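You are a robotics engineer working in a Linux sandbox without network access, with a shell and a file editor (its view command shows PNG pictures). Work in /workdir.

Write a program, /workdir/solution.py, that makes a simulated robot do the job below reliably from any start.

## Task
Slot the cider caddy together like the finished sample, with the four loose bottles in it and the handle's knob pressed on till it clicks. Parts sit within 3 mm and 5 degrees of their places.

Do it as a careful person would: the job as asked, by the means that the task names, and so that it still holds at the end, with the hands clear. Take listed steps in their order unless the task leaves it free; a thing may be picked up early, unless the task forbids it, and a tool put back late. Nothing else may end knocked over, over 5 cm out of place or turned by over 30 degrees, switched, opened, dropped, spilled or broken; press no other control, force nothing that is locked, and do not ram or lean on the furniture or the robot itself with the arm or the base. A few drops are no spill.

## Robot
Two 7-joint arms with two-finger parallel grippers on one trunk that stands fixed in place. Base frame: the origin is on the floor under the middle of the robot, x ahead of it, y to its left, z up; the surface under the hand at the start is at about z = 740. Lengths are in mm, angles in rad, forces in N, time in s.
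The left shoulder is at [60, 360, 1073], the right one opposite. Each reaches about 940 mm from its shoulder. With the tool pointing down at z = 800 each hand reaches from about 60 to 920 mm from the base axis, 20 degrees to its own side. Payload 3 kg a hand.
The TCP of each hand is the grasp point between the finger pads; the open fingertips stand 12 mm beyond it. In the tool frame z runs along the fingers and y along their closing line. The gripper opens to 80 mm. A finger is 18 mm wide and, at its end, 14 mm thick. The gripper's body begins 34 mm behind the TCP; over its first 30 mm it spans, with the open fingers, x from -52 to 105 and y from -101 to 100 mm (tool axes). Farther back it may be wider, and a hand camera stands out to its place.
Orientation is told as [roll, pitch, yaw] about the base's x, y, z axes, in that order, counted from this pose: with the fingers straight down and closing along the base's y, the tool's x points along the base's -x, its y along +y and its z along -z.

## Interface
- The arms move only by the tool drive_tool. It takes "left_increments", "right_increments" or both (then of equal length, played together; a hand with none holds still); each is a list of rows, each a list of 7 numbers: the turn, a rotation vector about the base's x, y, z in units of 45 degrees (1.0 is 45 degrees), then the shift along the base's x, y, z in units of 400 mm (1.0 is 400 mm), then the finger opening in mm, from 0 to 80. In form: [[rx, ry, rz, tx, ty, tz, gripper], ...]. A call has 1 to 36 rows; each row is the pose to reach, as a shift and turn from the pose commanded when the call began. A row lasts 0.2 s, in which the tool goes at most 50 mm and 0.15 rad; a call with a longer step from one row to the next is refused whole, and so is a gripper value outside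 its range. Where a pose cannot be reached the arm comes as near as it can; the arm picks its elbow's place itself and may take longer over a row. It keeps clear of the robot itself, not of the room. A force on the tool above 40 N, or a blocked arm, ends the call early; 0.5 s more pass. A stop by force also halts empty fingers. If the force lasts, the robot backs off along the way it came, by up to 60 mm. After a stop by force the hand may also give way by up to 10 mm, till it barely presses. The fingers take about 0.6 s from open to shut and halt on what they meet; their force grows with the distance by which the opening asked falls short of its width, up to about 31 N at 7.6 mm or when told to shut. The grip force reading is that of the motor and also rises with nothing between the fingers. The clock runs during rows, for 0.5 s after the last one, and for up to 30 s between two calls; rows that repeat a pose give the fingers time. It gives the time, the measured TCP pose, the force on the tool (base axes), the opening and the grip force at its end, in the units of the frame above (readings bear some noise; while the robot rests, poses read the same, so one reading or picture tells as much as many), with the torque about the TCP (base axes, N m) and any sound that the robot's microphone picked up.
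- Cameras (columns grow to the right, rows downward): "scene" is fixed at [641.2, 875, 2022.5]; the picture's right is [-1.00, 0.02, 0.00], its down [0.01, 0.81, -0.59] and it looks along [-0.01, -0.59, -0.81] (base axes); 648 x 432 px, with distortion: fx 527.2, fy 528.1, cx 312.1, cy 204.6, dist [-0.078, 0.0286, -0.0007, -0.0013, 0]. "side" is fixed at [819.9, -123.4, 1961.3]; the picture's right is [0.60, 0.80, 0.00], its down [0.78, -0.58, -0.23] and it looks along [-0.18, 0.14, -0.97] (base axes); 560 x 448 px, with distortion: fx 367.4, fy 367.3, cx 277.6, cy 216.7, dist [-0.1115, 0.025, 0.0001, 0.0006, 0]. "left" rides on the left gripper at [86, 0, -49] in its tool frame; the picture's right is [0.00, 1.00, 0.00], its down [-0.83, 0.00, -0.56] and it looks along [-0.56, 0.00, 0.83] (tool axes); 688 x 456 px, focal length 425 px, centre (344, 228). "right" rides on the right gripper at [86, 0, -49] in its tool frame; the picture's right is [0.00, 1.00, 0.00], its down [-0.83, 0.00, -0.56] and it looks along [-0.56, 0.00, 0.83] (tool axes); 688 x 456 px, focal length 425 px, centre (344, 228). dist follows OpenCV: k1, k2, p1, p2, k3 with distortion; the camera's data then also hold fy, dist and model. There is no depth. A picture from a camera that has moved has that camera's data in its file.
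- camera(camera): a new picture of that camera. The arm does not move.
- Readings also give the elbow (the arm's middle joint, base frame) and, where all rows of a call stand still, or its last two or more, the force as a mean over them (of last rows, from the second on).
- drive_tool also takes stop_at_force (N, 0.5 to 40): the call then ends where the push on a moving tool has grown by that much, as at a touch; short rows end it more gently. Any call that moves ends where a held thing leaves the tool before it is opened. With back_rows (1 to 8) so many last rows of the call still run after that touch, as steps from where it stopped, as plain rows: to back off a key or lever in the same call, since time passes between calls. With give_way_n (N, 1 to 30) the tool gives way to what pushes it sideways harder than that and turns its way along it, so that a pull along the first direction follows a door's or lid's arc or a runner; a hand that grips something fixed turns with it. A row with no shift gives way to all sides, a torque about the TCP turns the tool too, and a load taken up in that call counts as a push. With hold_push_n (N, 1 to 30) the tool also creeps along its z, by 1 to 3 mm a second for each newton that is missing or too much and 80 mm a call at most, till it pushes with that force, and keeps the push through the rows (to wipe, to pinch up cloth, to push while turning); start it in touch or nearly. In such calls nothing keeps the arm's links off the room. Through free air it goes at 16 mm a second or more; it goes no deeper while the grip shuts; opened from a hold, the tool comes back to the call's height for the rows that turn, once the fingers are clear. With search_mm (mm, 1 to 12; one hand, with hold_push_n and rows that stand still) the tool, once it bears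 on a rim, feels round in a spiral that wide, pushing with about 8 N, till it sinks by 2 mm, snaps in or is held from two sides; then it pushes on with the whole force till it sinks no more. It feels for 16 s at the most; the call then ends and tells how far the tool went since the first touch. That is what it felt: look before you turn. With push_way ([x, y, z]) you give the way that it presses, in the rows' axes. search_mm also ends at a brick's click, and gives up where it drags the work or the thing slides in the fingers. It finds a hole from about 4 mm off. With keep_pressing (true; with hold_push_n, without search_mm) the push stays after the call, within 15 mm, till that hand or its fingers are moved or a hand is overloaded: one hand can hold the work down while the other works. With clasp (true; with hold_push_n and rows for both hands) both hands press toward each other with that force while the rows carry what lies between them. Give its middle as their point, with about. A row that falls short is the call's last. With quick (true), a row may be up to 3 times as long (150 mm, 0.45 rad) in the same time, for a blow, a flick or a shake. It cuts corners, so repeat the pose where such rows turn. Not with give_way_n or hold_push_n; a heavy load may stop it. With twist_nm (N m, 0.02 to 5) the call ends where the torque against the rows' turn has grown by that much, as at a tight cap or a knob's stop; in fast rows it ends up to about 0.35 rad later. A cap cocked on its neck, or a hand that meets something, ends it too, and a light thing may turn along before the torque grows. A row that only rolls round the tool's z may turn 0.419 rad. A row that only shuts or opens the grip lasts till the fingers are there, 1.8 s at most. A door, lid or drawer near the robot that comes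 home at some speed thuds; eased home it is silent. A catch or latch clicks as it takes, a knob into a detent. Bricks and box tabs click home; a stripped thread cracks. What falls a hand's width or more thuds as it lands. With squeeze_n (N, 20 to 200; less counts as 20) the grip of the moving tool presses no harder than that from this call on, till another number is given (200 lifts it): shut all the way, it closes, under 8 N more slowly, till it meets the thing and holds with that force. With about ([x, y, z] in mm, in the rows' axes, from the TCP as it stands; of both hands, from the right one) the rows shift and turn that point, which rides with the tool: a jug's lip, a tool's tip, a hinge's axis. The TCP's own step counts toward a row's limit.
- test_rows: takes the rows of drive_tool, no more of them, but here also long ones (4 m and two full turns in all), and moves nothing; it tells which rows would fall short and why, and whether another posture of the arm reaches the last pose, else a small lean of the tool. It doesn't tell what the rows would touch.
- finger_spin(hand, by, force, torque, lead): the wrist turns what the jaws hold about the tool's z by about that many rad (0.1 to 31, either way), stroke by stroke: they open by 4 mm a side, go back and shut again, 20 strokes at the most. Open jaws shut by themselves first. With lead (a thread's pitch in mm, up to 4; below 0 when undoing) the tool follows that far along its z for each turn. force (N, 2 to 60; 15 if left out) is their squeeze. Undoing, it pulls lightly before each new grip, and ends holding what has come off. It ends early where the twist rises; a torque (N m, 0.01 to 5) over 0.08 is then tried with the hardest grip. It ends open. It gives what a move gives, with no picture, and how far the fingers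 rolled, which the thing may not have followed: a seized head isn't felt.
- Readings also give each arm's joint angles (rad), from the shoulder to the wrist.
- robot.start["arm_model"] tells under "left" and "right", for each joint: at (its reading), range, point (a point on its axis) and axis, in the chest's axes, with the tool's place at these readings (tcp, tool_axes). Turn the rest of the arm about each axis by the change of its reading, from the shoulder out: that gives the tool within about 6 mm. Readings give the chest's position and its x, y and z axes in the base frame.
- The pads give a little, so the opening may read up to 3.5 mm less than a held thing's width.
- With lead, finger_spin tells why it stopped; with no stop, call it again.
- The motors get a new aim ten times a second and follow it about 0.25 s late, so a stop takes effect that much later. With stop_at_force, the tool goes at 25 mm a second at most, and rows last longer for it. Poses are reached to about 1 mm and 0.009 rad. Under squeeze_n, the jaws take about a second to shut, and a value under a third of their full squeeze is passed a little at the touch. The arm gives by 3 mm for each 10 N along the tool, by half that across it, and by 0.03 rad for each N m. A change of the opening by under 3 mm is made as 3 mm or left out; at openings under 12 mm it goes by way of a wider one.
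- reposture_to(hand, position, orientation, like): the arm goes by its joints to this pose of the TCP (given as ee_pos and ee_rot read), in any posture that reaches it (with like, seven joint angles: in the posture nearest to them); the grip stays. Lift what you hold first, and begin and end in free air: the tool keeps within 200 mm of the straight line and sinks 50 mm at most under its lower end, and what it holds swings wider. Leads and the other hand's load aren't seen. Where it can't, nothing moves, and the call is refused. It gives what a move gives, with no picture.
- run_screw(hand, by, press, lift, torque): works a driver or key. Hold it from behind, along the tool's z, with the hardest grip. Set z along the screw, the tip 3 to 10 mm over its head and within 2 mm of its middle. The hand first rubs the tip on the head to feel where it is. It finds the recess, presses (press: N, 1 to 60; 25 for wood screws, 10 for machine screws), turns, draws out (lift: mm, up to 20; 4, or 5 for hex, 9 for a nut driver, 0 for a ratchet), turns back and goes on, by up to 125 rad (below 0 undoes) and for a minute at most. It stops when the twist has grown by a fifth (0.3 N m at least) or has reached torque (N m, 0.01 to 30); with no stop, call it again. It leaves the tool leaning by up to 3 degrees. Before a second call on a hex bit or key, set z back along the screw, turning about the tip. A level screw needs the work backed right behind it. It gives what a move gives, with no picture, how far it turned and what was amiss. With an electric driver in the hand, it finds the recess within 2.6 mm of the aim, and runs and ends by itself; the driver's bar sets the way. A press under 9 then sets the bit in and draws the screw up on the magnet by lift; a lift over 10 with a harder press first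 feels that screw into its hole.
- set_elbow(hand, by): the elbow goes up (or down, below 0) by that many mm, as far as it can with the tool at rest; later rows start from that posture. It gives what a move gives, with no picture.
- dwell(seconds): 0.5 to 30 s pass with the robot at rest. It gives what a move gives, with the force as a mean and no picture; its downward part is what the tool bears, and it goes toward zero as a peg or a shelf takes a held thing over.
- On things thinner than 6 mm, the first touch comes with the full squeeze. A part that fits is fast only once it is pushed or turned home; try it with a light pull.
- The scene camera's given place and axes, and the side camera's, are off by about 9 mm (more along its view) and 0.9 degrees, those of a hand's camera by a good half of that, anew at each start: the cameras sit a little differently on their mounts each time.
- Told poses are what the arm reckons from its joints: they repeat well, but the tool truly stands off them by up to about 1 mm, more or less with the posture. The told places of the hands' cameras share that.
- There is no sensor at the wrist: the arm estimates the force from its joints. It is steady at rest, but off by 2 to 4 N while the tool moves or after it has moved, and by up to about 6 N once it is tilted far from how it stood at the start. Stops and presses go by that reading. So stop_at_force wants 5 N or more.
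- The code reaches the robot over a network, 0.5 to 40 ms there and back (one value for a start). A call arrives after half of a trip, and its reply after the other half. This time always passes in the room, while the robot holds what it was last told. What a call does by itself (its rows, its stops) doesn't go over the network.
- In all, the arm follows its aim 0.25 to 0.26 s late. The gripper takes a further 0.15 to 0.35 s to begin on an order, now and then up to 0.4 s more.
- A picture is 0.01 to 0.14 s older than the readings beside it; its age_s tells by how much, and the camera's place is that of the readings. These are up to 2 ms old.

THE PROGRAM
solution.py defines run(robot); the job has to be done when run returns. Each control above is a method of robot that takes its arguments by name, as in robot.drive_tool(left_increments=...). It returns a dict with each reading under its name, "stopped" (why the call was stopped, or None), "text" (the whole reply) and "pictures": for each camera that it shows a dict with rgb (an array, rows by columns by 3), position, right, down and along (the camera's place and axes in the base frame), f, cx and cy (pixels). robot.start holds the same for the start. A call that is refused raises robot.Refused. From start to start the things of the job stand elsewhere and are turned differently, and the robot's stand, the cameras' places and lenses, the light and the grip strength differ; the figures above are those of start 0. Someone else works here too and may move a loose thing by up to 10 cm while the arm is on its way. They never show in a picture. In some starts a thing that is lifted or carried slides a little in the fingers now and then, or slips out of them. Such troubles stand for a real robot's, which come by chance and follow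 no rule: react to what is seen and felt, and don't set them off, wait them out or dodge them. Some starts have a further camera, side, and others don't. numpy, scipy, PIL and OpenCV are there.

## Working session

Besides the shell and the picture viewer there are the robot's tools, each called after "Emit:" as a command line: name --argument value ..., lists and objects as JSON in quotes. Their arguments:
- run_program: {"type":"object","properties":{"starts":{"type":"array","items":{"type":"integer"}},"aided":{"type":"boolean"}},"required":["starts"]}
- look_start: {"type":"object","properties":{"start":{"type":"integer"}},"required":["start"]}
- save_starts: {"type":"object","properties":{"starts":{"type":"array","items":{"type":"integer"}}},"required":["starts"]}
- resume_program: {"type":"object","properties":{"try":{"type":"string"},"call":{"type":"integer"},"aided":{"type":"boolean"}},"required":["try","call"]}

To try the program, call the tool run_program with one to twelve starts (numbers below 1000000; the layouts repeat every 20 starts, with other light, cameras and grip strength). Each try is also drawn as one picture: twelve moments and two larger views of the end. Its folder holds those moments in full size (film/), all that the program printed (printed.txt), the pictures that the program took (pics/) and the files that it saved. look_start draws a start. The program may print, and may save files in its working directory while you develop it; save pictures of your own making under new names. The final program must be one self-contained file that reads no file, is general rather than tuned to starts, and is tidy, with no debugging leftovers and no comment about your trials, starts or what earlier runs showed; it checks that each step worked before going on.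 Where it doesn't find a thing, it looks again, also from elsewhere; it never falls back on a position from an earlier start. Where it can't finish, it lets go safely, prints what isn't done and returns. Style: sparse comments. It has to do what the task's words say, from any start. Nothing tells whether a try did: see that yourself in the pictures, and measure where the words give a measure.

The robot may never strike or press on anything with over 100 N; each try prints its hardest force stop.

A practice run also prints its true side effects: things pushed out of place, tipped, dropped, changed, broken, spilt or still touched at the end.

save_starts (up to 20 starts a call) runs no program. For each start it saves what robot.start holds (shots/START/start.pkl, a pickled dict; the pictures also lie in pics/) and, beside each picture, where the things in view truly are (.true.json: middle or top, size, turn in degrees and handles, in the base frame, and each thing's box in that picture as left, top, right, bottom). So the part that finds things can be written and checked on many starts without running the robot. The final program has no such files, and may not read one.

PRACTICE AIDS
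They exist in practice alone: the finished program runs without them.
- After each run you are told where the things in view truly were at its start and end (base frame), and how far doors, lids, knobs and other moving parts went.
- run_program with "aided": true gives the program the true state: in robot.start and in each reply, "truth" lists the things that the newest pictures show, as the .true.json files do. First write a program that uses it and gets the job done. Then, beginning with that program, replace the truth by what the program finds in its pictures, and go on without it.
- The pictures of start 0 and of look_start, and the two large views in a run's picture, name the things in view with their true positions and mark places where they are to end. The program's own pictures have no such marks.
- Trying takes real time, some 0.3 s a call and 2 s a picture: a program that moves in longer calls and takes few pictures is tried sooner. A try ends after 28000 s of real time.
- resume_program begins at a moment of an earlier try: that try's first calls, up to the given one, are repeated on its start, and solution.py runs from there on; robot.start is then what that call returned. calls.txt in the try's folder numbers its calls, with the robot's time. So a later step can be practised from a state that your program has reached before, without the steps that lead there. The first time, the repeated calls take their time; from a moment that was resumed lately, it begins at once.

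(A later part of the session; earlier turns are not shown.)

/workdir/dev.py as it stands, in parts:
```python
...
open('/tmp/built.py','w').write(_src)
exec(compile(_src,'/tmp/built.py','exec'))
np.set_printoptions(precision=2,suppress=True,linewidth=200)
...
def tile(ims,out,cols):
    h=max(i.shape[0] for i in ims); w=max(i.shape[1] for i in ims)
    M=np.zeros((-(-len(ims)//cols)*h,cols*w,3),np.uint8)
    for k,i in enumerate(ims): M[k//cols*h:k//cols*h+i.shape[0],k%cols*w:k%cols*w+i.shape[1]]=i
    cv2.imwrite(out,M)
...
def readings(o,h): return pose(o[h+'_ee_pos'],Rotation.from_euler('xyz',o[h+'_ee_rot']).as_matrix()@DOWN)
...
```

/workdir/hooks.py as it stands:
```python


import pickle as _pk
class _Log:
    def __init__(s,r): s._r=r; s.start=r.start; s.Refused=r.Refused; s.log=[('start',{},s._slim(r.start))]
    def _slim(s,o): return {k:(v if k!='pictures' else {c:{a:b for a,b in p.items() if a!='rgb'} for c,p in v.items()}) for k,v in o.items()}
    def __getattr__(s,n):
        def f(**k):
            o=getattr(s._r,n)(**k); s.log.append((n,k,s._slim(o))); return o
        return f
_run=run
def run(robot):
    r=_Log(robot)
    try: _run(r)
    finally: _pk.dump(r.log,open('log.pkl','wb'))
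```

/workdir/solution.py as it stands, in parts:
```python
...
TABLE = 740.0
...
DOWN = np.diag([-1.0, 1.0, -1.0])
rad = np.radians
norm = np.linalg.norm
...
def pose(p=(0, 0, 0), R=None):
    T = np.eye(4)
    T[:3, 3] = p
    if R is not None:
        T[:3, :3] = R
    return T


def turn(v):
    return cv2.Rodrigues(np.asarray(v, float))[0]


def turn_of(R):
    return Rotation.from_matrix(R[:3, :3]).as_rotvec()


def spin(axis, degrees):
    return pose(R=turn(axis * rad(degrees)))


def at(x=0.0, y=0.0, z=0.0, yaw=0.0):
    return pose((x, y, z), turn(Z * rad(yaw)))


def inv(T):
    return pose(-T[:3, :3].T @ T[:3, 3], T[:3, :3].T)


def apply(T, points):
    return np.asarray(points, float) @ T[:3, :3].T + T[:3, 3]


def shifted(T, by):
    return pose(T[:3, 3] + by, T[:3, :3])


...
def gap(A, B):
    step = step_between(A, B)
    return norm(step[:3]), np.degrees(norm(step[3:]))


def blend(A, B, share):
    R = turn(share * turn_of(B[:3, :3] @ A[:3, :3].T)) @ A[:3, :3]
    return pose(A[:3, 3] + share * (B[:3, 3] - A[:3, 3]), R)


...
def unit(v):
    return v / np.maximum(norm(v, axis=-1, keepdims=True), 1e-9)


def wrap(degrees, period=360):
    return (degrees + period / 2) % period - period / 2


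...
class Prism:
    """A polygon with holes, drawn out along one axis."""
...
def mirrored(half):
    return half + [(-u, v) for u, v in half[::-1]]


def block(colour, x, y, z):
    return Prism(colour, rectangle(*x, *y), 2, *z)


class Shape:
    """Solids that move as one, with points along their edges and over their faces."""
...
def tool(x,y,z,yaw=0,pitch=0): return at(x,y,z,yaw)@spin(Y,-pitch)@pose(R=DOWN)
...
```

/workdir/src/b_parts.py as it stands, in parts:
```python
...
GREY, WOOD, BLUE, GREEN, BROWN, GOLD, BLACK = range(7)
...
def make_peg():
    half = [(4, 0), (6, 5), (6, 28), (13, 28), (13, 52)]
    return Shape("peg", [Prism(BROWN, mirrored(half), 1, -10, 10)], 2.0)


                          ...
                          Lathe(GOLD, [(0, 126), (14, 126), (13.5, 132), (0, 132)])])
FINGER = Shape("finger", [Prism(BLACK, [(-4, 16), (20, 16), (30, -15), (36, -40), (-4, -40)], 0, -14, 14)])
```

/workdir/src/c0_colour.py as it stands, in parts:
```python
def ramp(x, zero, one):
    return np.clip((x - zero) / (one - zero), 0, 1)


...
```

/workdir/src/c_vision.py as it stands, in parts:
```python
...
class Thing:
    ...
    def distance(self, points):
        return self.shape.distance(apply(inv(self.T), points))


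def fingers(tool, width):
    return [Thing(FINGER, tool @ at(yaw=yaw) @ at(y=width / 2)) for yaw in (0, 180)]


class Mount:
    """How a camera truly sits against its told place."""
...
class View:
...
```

View /workdir/v/a.png

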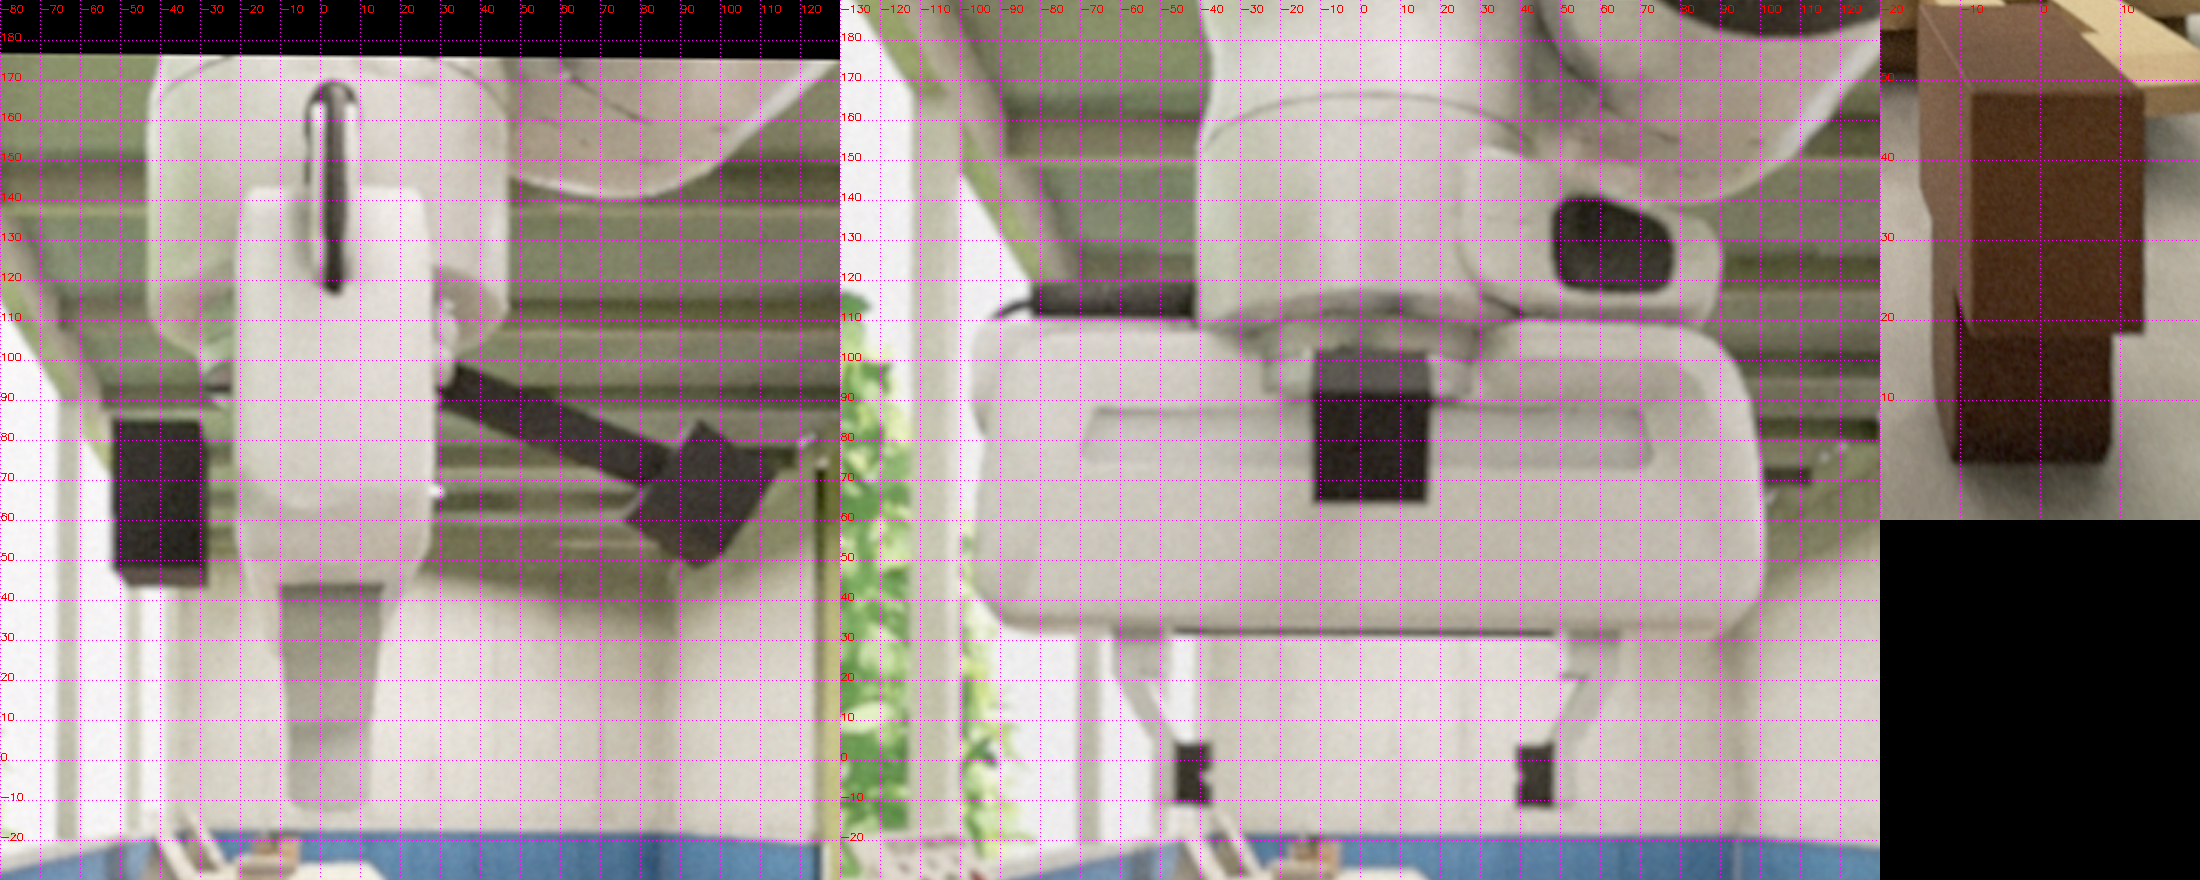

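```bash
cd /workdir; python3 - <<'E'
s=open('src/b_parts.py').read()
s=s[:s.index('FINGER = ')]
s=s.replace("(6, 28), (13, 28)","(6, 26), (13, 26)")
s+='''
# The gripper, in the tool frame. A finger's pad lies at y = 0; BLIND is the room it may hide from the hand's camera.
FINGER = Shape("finger", [Prism(BLACK, [(0, 12), (14, 12), (14, -4), (24, -24), (24, -36), (9, -36), (8, -5), (0, -4)], 0, -9.5, 9.5)])
BLIND = Shape("blind", [Prism(BLACK, [(-1, 13.5), (16, 13.5), (17, -4), (27, -24), (27, -40), (-1, -40)], 0, -11, 11)])
PALM = Shape("palm", [
    Prism(GREY, mirrored([(93, -34), (101, -44), (101, -112)]), 0, -21, 21),
    block(GREY, (-46, 46), (-46, 46), (-250, -98)), block(GREY, (-60, 30), (-92, 92), (-150, -108)),
    block(BLACK, (-52, -21), (-15, 15), (-85, -44)),
    Prism(BLACK, [(21, -88), (68, -66), (68, -54), (88, -40), (112, -68), (92, -88), (21, -104)], 1, -18, 18)])
PAD = 4.0
LENS = pose((86, 0, -48), np.array([[0, -0.827, -0.562], [1, 0, 0], [0, -0.562, 0.827]]))
'''
open('src/b_parts.py','w').write(s)
s=open('src/c_vision.py').read()
s=s.replace('''def fingers(tool, width):
    return [Thing(FINGER, tool''','''def fingers(shape, tool, width):
    return [Thing(shape, tool''').replace("fingers(tool, width)\n","fingers(BLIND, tool, width)\n")
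open('src/c_vision.py','w').write(s)
E
cat > src/e_arm.py <<'E'


# ---------------------------------------------------------------- arms

class Trouble(Exception):
    """A step did not go as planned."""


def hand_pose(p, yaw=0.0, pitch=0.0, pad=0.0):
    """Fingers down at p, turned by yaw and then tipped so that they point ahead by pitch."""
    return at(*p, yaw) @ spin(Y, -pitch) @ pose(R=DOWN) @ at(z=-pad)


def viewpoint(target, yaw, elevation, distance):
    T = hand_pose((0, 0, 0), yaw, 55.8 - elevation)
    return shifted(T, np.asarray(target) - apply(T @ LENS, Z * distance))


def yaw_of(T):
    """The turn about the vertical, apart from any lean."""
    R = T[:3, :3] @ DOWN
    return np.degrees(np.arctan2(R[1, 0] - R[0, 1], R[0, 0] + R[1, 1]))


def between(a, b, limit=40.0):
    """The gap between two things, looked at no farther than limit."""
    if norm(a.middle - b.middle) - a.shape.radius - b.shape.radius > limit:
        return limit
    for one, other in ((a, b), (b, a)):
        points = apply(inv(other.T) @ one.T, one.shape.hull)
        points = points[np.all((points > other.shape.low - limit) & (points < other.shape.high + limit), 1)]
        if len(points):
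            limit = min(limit, other.shape.distance(points).min())
        if limit <= 0:
            break
    return limit


class Chain:
    """An arm's kinematics."""

    def __init__(self, model, chest, sign):
        self.sign = sign
        self.zero, self.range = np.array(model["at"]), np.array(model["range"])
        self.points, self.axes = apply(chest, model["point"]), unit(np.array(model["axis"]) @ chest[:3, :3].T)
        self.tool = chest @ pose(model["tcp"], np.array(model["tool_axes"]).T)
        self.shoulder = self.points[0]
        self.K = np.array([np.cross(np.eye(3), axis) for axis in self.axes])

    def forward(self, q):
        R, t = np.tile(np.eye(3), (len(q), 1, 1)), np.zeros((len(q), 3))
        points, axes = [], []
        for K, point, axis, angle in zip(self.K, self.points, self.axes, (q - self.zero).T):
            points.append(R @ point + t)
            axes.append(R @ axis)
            R = R @ (np.eye(3) + np.sin(angle)[:, None, None] * K + (1 - np.cos(angle))[:, None, None] * (K @ K))
            t = points[-1] - R @ point
        return R @ self.tool[:3, :3], R @ self.tool[:3, 3] + t, np.stack(points, 1), np.stack(axes, 1)

    def bearing(self, T):
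        wrist = apply(T, -207 * Z) - self.shoulder
        return np.degrees(np.arctan2(wrist[1], wrist[0]))

    def twist(self, T):
        """The hand's yaw, counted so that it stays within the last joint's range."""
        middle = self.bearing(T) - 45 * self.sign
        return middle + wrap(yaw_of(T) - middle)

    def solve(self, poses):
        """Elbow-up joint angles for each pose, and how awkward they are (inf: out of reach)."""
        poses = np.array(poses)
        q = np.array([[-self.sign * rad(self.bearing(T)), 0.3, 0, 1.8, 0, 1.0, self.sign * rad(self.twist(T) - self.bearing(T))]
                      for T in poses])
        for _ in range(25):
            R, p, points, axes = self.forward(q)
            error = np.c_[(poses[:, :3, 3] - p) / 300, Rotation.from_matrix(poses[:, :3, :3] @ R.transpose(0, 2, 1)).as_rotvec()]
            J = np.concatenate([np.cross(axes, p[:, None] - points) / 300, axes], 2)
            H = J @ J.transpose(0, 2, 1) + np.diag([1, 1, 3, 1, 1, 1, 1]) * 1e-3
            b = J @ error[..., None]
            b[:, 2, 0] -= 2e-3 * q[:, 2]
            step = np.linalg.solve(H, b)[..., 0]
            q += step * np.minimum(1, 0.5 / np.maximum(np.abs(step).max(1, keepdims=True), 1e-9))
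            q[:, 3] = np.maximum(q[:, 3], 0.6)
        spare = np.minimum(q - self.range[:, 0], self.range[:, 1] - q).min(1)
        awkward = 2 * ramp(spare, 0.7, 0.1) + 2 * ramp(q[:, 3], 1.3, 0.8) + 2 * ramp(q[:, 5], 0.45, 0) + ramp(np.abs(q[:, 4]), 1.2, 2.4)
        return q, np.where((norm(error, axis=1) < 0.01) & (spare > 0.1) & (q[:, 3] > 0.78), awkward, np.inf)

    def links(self, q):
        """Centres of balls that cover the forearm and the wrist."""
        points = self.forward(np.atleast_2d(q))[2]
        forearm = [points[:, 3] + (points[:, 4] - points[:, 3]) * s for s in np.linspace(0, 1, 6)]
        return np.stack(forearm + [points[:, 6]], 1)


class Arm:
    LINK = 72.0

    def __init__(self, robot, side, things):
        self.robot, self.side, self.things = robot, side, things
        self.sign = 1 if side == "left" else -1
        start = robot.start
        self.chain = Chain(start["arm_model"][side], pose(start["chest position"], np.array(start["chest axes"]).T), self.sign)
        self.mount, self.other = Mount(), None
        self.held = self.hold = None
        self.opening = 80.0
        self.read(start)
        self.aim = self.T
        self.home = hand_pose((400, 470 * self.sign, 1130))

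    def read(self, reply):
        if self.side + "_ee_pos" in reply:
            self.T = pose(reply[self.side + "_ee_pos"], Rotation.from_euler("xyz", reply[self.side + "_ee_rot"]).as_matrix() @ DOWN)
            self.force, self.width = np.array(reply[self.side + "_force"]), reply[self.side + "_width"]
            self.q = np.array(reply[self.side + "_joint angles"])
            if self.held:
                self.held.T = self.T @ self.hold

    def call(self, control, **arguments):
        try:
            reply = getattr(self.robot, control)(**arguments)
        except self.robot.Refused as refusal:
            raise Trouble(f"the robot refused a move: {refusal}")
        self.read(reply)
        self.other.read(reply)
        return reply

    def rows(self, poses):
        return [[*(turn_of(T[:3, :3] @ self.aim[:3, :3].T) / (np.pi / 4)).tolist(), *((T - self.aim)[:3, 3] / 400).tolist(),
                 float(self.opening)] for T in poses]

    def drive(self, poses, **options):
        """Plays poses as rows; returns the last reply."""
        for k in range(0, len(poses), 36):
            reply = self.call("drive_tool", **{self.side + "_increments": self.rows(poses[k:k + 36])}, **options)
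            self.aim = poses[k:k + 36][-1]
            if reply["stopped"] or gap(self.aim, self.T)[0] > 8:
                self.aim = self.T
                break
        return reply

    def line(self, A, B, mm, degrees):
        """Poses from A to B; the hand turns the way that its last joint allows."""
        yaws = [self.chain.twist(T) for T in (A, B)]
        if abs(wrap(yaws[1] - yaws[0])) < 20:
            yaws[1] = yaws[0] + wrap(yaws[1] - yaws[0])
        a, b = (pose(T[:3, 3], turn(-Z * rad(yaw)) @ T[:3, :3]) for T, yaw in zip((A, B), yaws))
        count = int(max(gap(a, b)[0] / mm, (gap(a, b)[1] + abs(yaws[1] - yaws[0])) / degrees)) + 1
        shares = np.arange(1, count + 1) / count
        steps = [blend(a, b, s) for s in shares]
        return [pose(T[:3, 3], turn(Z * rad(np.interp(s, (0, 1), yaws))) @ T[:3, :3]) for T, s in zip(steps, shares)]

    def paced(self, waypoints, speed):
        """Rows through the waypoints at speed (mm a row), easing in and out."""
        fine = [self.aim]
        for T in waypoints:
            fine += self.line(fine[-1], T, speed / 8, min(speed / 5, 8.0) / 8)
        picks, k = [], 0
        while k < len(fine) - 1:
            k += max(1, min(8, 2 + 2 * len(picks), (len(fine) - k) // 2))
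            picks.append(fine[k])
        return picks

    def move(self, *waypoints, speed=36.0, opening=None):
        self.opening = self.opening if opening is None else opening
        reply = self.drive(self.paced(waypoints, speed))
        off = gap(self.T, waypoints[-1])
        if reply["stopped"] or off[0] > 4 or off[1] > 2:
            self.aim = self.T
            raise Trouble(f"the {self.side} arm was stopped: {reply['stopped'] or 'out of reach'}")
        self.aim = blend(self.aim, self.T, 0.25)

    def settle(self, T):
        self.move(T, speed=12)
        for _ in range(2):
            shift, degrees = gap(self.T, T)
            if shift < 0.5 and degrees < 0.3:
                break
            self.drive([pose(self.aim[:3, 3] + (T - self.T)[:3, 3], T[:3, :3] @ self.T[:3, :3].T @ self.aim[:3, :3])])

    def feel(self, by, force=6.0, speed=4.0):
        """Goes straight on till something pushes back; returns whether it did."""
        count = int(norm(by) / speed) + 1
        return bool(self.drive([shifted(self.aim, by * k / count) for k in range(1, count + 1)], stop_at_force=force)["stopped"])

    def grip(self, opening):
        self.opening = opening
        self.drive([self.aim] * 2)

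    def snap(self):
        picture = self.robot.camera(camera=self.side)["pictures"][self.side]
        return View(picture, self.mount, self.T, self.width)

    def body(self, T=None, width=None, load=None):
        """The hand, and what it holds (load: shape and its pose in the tool frame), as things."""
        T, width = self.T if T is None else T, self.width if width is None else width
        if load is None and self.held:
            load = self.held.shape, self.hold
        return [Thing(PALM, T)] + fingers(FINGER, T, width) + ([Thing(load[0], T @ load[1])] if load else [])

    def room(self, T, things, width=None, load=None, q=None, limit=30.0):
        """The least gap between the arm at T and the things or the table."""
        for part in self.body(T, width, load):
            if part.shape in (PALM, FINGER):
                limit = min(limit, apply(part.T, part.shape.hull)[:, 2].min() - TABLE)
            for thing in things:
                limit = between(part, thing, limit)
                if limit <= 0:
                    return limit
        if q is not None:
            balls = self.chain.links(q)[0]
            limit = min([limit, balls[:, 2].min() - TABLE - self.LINK] + [thing.distance(balls).min() - self.LINK for thing in things])
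        return limit

    def apart(self, T, q, width=None, load=None):
        """The least gap between the arm at T and the other arm."""
        mine, theirs = self.body(T, width, load), self.other.body()
        my_balls, their_balls = self.chain.links(q)[0], self.other.chain.links(self.other.q)[0]
        gaps = [norm(my_balls[:, None] - their_balls, axis=2).min() - 2 * self.LINK]
        gaps += [part.distance(balls).min() - self.LINK for parts, balls in ((mine, their_balls), (theirs, my_balls)) for part in parts]
        return min(gaps + [between(a, b, 60) for a in mine for b in theirs])

    def obstacles(self, but=()):
        return [t for t in self.things if t not in (self.held, self.other.held, *but)]

    def reaches(self, poses):
        """Asks the robot whether the arm can follow these poses from where it stands."""
        picks = np.unique(np.linspace(0, len(poses) - 1, 30).round().astype(int))
        try:
            reply = self.robot.test_rows(**{self.side + "_increments": self.rows([poses[k] for k in picks])})
        except self.robot.Refused:
            return True
        return "fall short" not in reply["text"]

    def routes(self, goal):
        def raised(T, z):
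            T = shifted(T, Z * max(0, z - T[2, 3]))
            for _ in range(12):
                if norm(apply(T, -207 * Z) - self.chain.shoulder) < 770:
                    break
                T = shifted(T, 15 * unit((self.chain.shoulder - T[:3, 3]) * [1, 1, 0]))
            return T

        yield [goal]
        lowest = max(self.T[2, 3], goal[2, 3])
        heights = [lowest] + [z for z in (900, 960, 1020, 1080, 1140, 1200) if z > lowest + 20]
        for z in heights:
            yield [raised(self.T, z), raised(goal, z), goal]
        for z in heights[::-1]:
            near = hand_pose((450, 0.5 * (self.T[1, 3] + goal[1, 3]), z), 0.5 * (self.chain.twist(self.T) + self.chain.twist(goal)))
            yield [raised(self.T, z), near, raised(goal, z), goal]

    def passable(self, route, width):
        path = [self.T]
        for T in route:
            path += self.line(path[-1], T, 18, 7)
        q, awkward = self.chain.solve(path)
        if not np.isfinite(awkward[2:]).all():
            return False
        things = self.obstacles()
        ends = [(k, self.room(path[k], things, width, q=q[k]), self.apart(path[k], q[k], width)) for k in (0, len(path) - 1)]
        for k in np.argsort([T[2, 3] for T in path]):
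            room = min([22] + [r - 2 + 2 * abs(k - end) for end, r, _ in ends])
            apart = min([45] + [a - 2 + 2 * abs(k - end) for end, _, a in ends])
            if self.room(path[k], things, width, q=q[k], limit=room + 1) < room or self.apart(path[k], q[k], width) < apart:
                return False
        return self.reaches(path[1:])

    def travel(self, goal, opening=None):
        """Goes to a pose in free air by a clear way."""
        width = self.width if self.held or opening is None else max(self.width, opening)
        for again in (False, True):
            for route in self.routes(goal):
                if self.passable(route, width):
                    return self.move(*route, speed=30 if self.held else 44, opening=opening)
            if not again:
                self.call("set_elbow", hand=self.side, by=150)
                self.aim = self.T
        raise Trouble(f"no clear way for the {self.side} arm")

    def park(self):
        if gap(self.T, self.home)[0] > 10:
            self.travel(self.home)
        if abs(self.q[2]) > 0.5 or abs(self.q[4]) > 0.8:
            self.call("reposture_to", hand=self.side, position=self.home[:3, 3].tolist(), orientation=[0.0, 0.0, 0.0],
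                      like=self.chain.solve([self.home])[0][0].tolist())
            self.aim = self.T
E
cat > exp.py <<'E'
SURVEY = [((520, 440), 0, 75, 480), ((800, 450), 0, 55, 520), ((660, 430), 60, 58, 500), ((820, 110), -15, 55, 520),
          ((530, 60), 0, 75, 480), ((620, 0), -90, 55, 500), ((620, 200), -150, 72, 480)]
def run(robot):
    things=[]
    L,R=Arm(robot,'left',things),Arm(robot,'right',things);L.other,R.other=R,L
    for a in (L,R): a.move(shifted(a.T,Z*max(0,1100-a.T[2,3])));a.park()
    fl=[t for t in robot.start['truth'] if t['name']=='caddy floor'][0]['centre']
    for a in (L,R):
        for (x,y),yaw,el,d in SURVEY:
            T=viewpoint((x,y*a.sign,TABLE),yaw*a.sign,el,d)
            try: a.travel(T);a.snap()
            except Trouble as e: print(e,T[:3,3],a.chain.solve([T]))
        a.park()
E
sed -i 's/^exec(compile/exec(compile/' dev.py; cat > bexp.sh <<'E'
cd /workdir; cat src/*.py exp.py hooks.py > solution.py
E
sh bexp.sh; python3 - <<'E'
from dev import *
exec(open('exp.py').read())
st=pickle.load(open('shots/0/start.pkl','rb'))
class Rb: start=st
L,R=Arm(Rb,'left',[]),Arm(Rb,'right',[]);L.other,R.other=R,L
for a in (L,R):
  for (x,y),yaw,el,d in SURVEY:
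    T=viewpoint((x,y*a.sign,TABLE),yaw*a.sign,el,d);print(T[:3,3],*a.chain.solve([T]))
  print(a.chain.solve([a.T,a.home]),a.q)
log,_=load(4)
Ts=[readings(o,'right') for n,k,o in log if n=='drive_tool'];t=time.time();q,c=R.chain.solve(Ts);print(time.time()-t,c)
E
```

```text
[ 461.22  440.   1129.98] [[-0.17 -0.25 -0.    2.15 -0.06  1.57 -0.16]] [0.]
[ 588.45  450.   1119.12] [[-0.17 -0.07  0.    2.03  0.    1.17 -0.17]] [0.]
[ 569.59  273.4  1112.72] [[ 0.16 -0.11  0.    2.09  0.04  1.18  1.19]] [0.]
[ 615.65  164.75 1119.12] [[ 0.34  0.09 -0.    1.84 -0.    1.2   0.08]] [0.]
[ 471.22   60.   1129.98] [[0.56 0.02 0.   1.85 0.18 1.55 0.53]] [0.]
[ 620.    200.08 1102.74] [[ 0.27  0.08  0.    1.89  0.01  1.17 -1.3 ]] [0.]
[ 688.51  239.55 1126.37] [[ 0.23  0.14 -0.    1.82 -0.23  1.   -2.28]] [0.]
(array([[ 0.22, -0.36,  0.  ,  2.38, -0.  ,  1.12,  0.22],
       [-0.31, -0.64,  0.  ,  2.52, -0.  ,  1.26, -0.31]]), array([0.15, 0.61])) [ 0.08 -0.36  0.13  2.38  0.05  1.12  0.17]
[ 461.22 -440.   1129.98] [[-0.17 -0.25 -0.    2.15 -0.06  1.57 -0.16]] [0.]
[ 588.45 -450.   1119.12] [[-0.17 -0.08  0.    2.04  0.    1.17 -0.17]] [0.]
[ 569.59 -273.4  1112.72] [[ 0.16 -0.11  0.    2.09  0.04  1.18  1.19]] [0.]
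[ 615.65 -164.75 1119.12] [[ 0.34  0.09 -0.    1.84 -0.    1.2   0.08]] [0.]
[ 471.22  -60.   1129.98] [[0.56 0.02 0.   1.85 0.18 1.55 0.53]] [0.]
[ 620.   -200.08 1102.74] [[ 0.27  0.08  0.    1.89  0.01  1.17 -1.3 ]] [0.]
[ 688.51 -239.55 1126.37] [[ 0.23  0.13 -0.    1.82 -0.23  0.99 -2.28]] [0.]
(array([[ 0.35, -0.09, -0.  ,  2.39, -0.  ,  0.84,  0.35],
       [-0.31, -0.64, -0.  ,  2.52, -0.  ,  1.26, -0.31]]), array([0.19, 0.61])) [ 0.26 -0.09  0.09  2.39  0.01  0.84  0.34]
0.01277613639831543 [0.   0.   0.   0.   0.   0.   0.   0.   0.   0.   0.   0.   0.   0.   0.   0.   0.   0.   0.   0.   0.   0.   0.   0.   0.   0.   0.   0.   0.   0.   0.   0.   0.   0.   0.   0.   0.   0.   0.97
 0.   0.   0.   0.   0.   0.   0.   0.   0.   0.26 0.25 0.24 0.   0.   0.43 0.52 0.52 0.  ]
```

```bash
cd /workdir && ls -la . src && cat bexp.sh && cat exp.py hooks.py
```

```text
.:
total 38652
drwxr-xr-x  8 agent agent     4096 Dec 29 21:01 .
drwxr-xr-x 22 root  root      4096 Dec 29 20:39 ..
-rw-r--r--  1 agent agent       56 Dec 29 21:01 bexp.sh
-rw-r--r--  1 agent agent     4646 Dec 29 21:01 dev.py
-rw-r--r--  1 agent agent      713 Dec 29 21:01 exp.py
-rw-r--r--  1 agent agent     1358 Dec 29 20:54 exp_base.py
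-rw-r--r--  1 agent agent      534 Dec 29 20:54 hooks.py
-rw-r--r--  1 agent agent 39437086 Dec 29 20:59 lab.pkl
-rw-r--r--  1 agent agent     1579 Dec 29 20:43 lay.py
-rw-r--r--  1 agent agent      659 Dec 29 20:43 mont.py
drwxr-xr-x  2 agent agent     4096 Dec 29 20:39 pics
-rw-r--r--  1 agent agent     1272 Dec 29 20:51 rect.py
drwxr-xr-x  5 agent agent     4096 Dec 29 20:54 runs
drwxr-xr-x 22 agent agent     4096 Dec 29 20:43 shots
-rw-r--r--  1 agent agent    37065 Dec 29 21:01 solution.py
drwxr-xr-x  2 agent agent     4096 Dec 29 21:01 src
drwxr-xr-x  3 agent agent     4096 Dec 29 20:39 start0
-rw-r--r--  1 agent agent      741 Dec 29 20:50 t1.py
-rw-r--r--  1 agent agent      716 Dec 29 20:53 t2.py
-rw-r--r--  1 agent agent     1608 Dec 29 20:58 t3.py
-rw-r--r--  1 agent agent     1096 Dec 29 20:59 t4.py
-rw-r--r--  1 agent agent     1054 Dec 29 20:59 t5.py
-rw-r--r--  1 agent agent      439 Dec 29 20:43 tl.py
drwxr-xr-x  2 agent agent     4096 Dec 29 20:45 v

src:
total 52
drwxr-xr-x 2 agent agent  4096 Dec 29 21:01 .
drwxr-xr-x 8 agent agent  4096 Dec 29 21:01 ..
-rw-r--r-- 1 agent agent  7918 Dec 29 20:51 a_geometry.py
-rw-r--r-- 1 agent agent  3691 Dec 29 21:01 b_parts.py
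-rw-r--r-- 1 agent agent  1362 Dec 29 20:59 c0_colour.py
-rw-r--r-- 1 agent agent  9252 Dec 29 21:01 c_vision.py
-rw-r--r-- 1 agent agent 13595 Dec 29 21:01 e_arm.py
cd /workdir; cat src/*.py exp.py hooks.py > solution.py
SURVEY = [((520, 440), 0, 75, 480), ((800, 450), 0, 55, 520), ((660, 430), 60, 58, 500), ((820, 110), -15, 55, 520),
          ((530, 60), 0, 75, 480), ((620, 0), -90, 55, 500), ((620, 200), -150, 72, 480)]
def run(robot):
    things=[]
    L,R=Arm(robot,'left',things),Arm(robot,'right',things);L.other,R.other=R,L
    for a in (L,R): a.move(shifted(a.T,Z*max(0,1100-a.T[2,3])));a.park()
    fl=[t for t in robot.start['truth'] if t['name']=='caddy floor'][0]['centre']
    for a in (L,R):
        for (x,y),yaw,el,d in SURVEY:
            T=viewpoint((x,y*a.sign,TABLE),yaw*a.sign,el,d)
            try: a.travel(T);a.snap()
            except Trouble as e: print(e,T[:3,3],a.chain.solve([T]))
        a.park()


import pickle as _pk
class _Log:
    def __init__(s,r): s._r=r; s.start=r.start; s.Refused=r.Refused; s.log=[('start',{},s._slim(r.start))]
    def _slim(s,o): return {k:(v if k!='pictures' else {c:{a:b for a,b in p.items() if a!='rgb'} for c,p in v.items()}) for k,v in o.items()}
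    def __getattr__(s,n):
        def f(**k):
            o=getattr(s._r,n)(**k); s.log.append((n,k,s._slim(o))); return o
        return f
_run=run
def run(robot):
    r=_Log(robot)
    try: _run(r)
    finally: _pk.dump(r.log,open('log.pkl','wb'))
```

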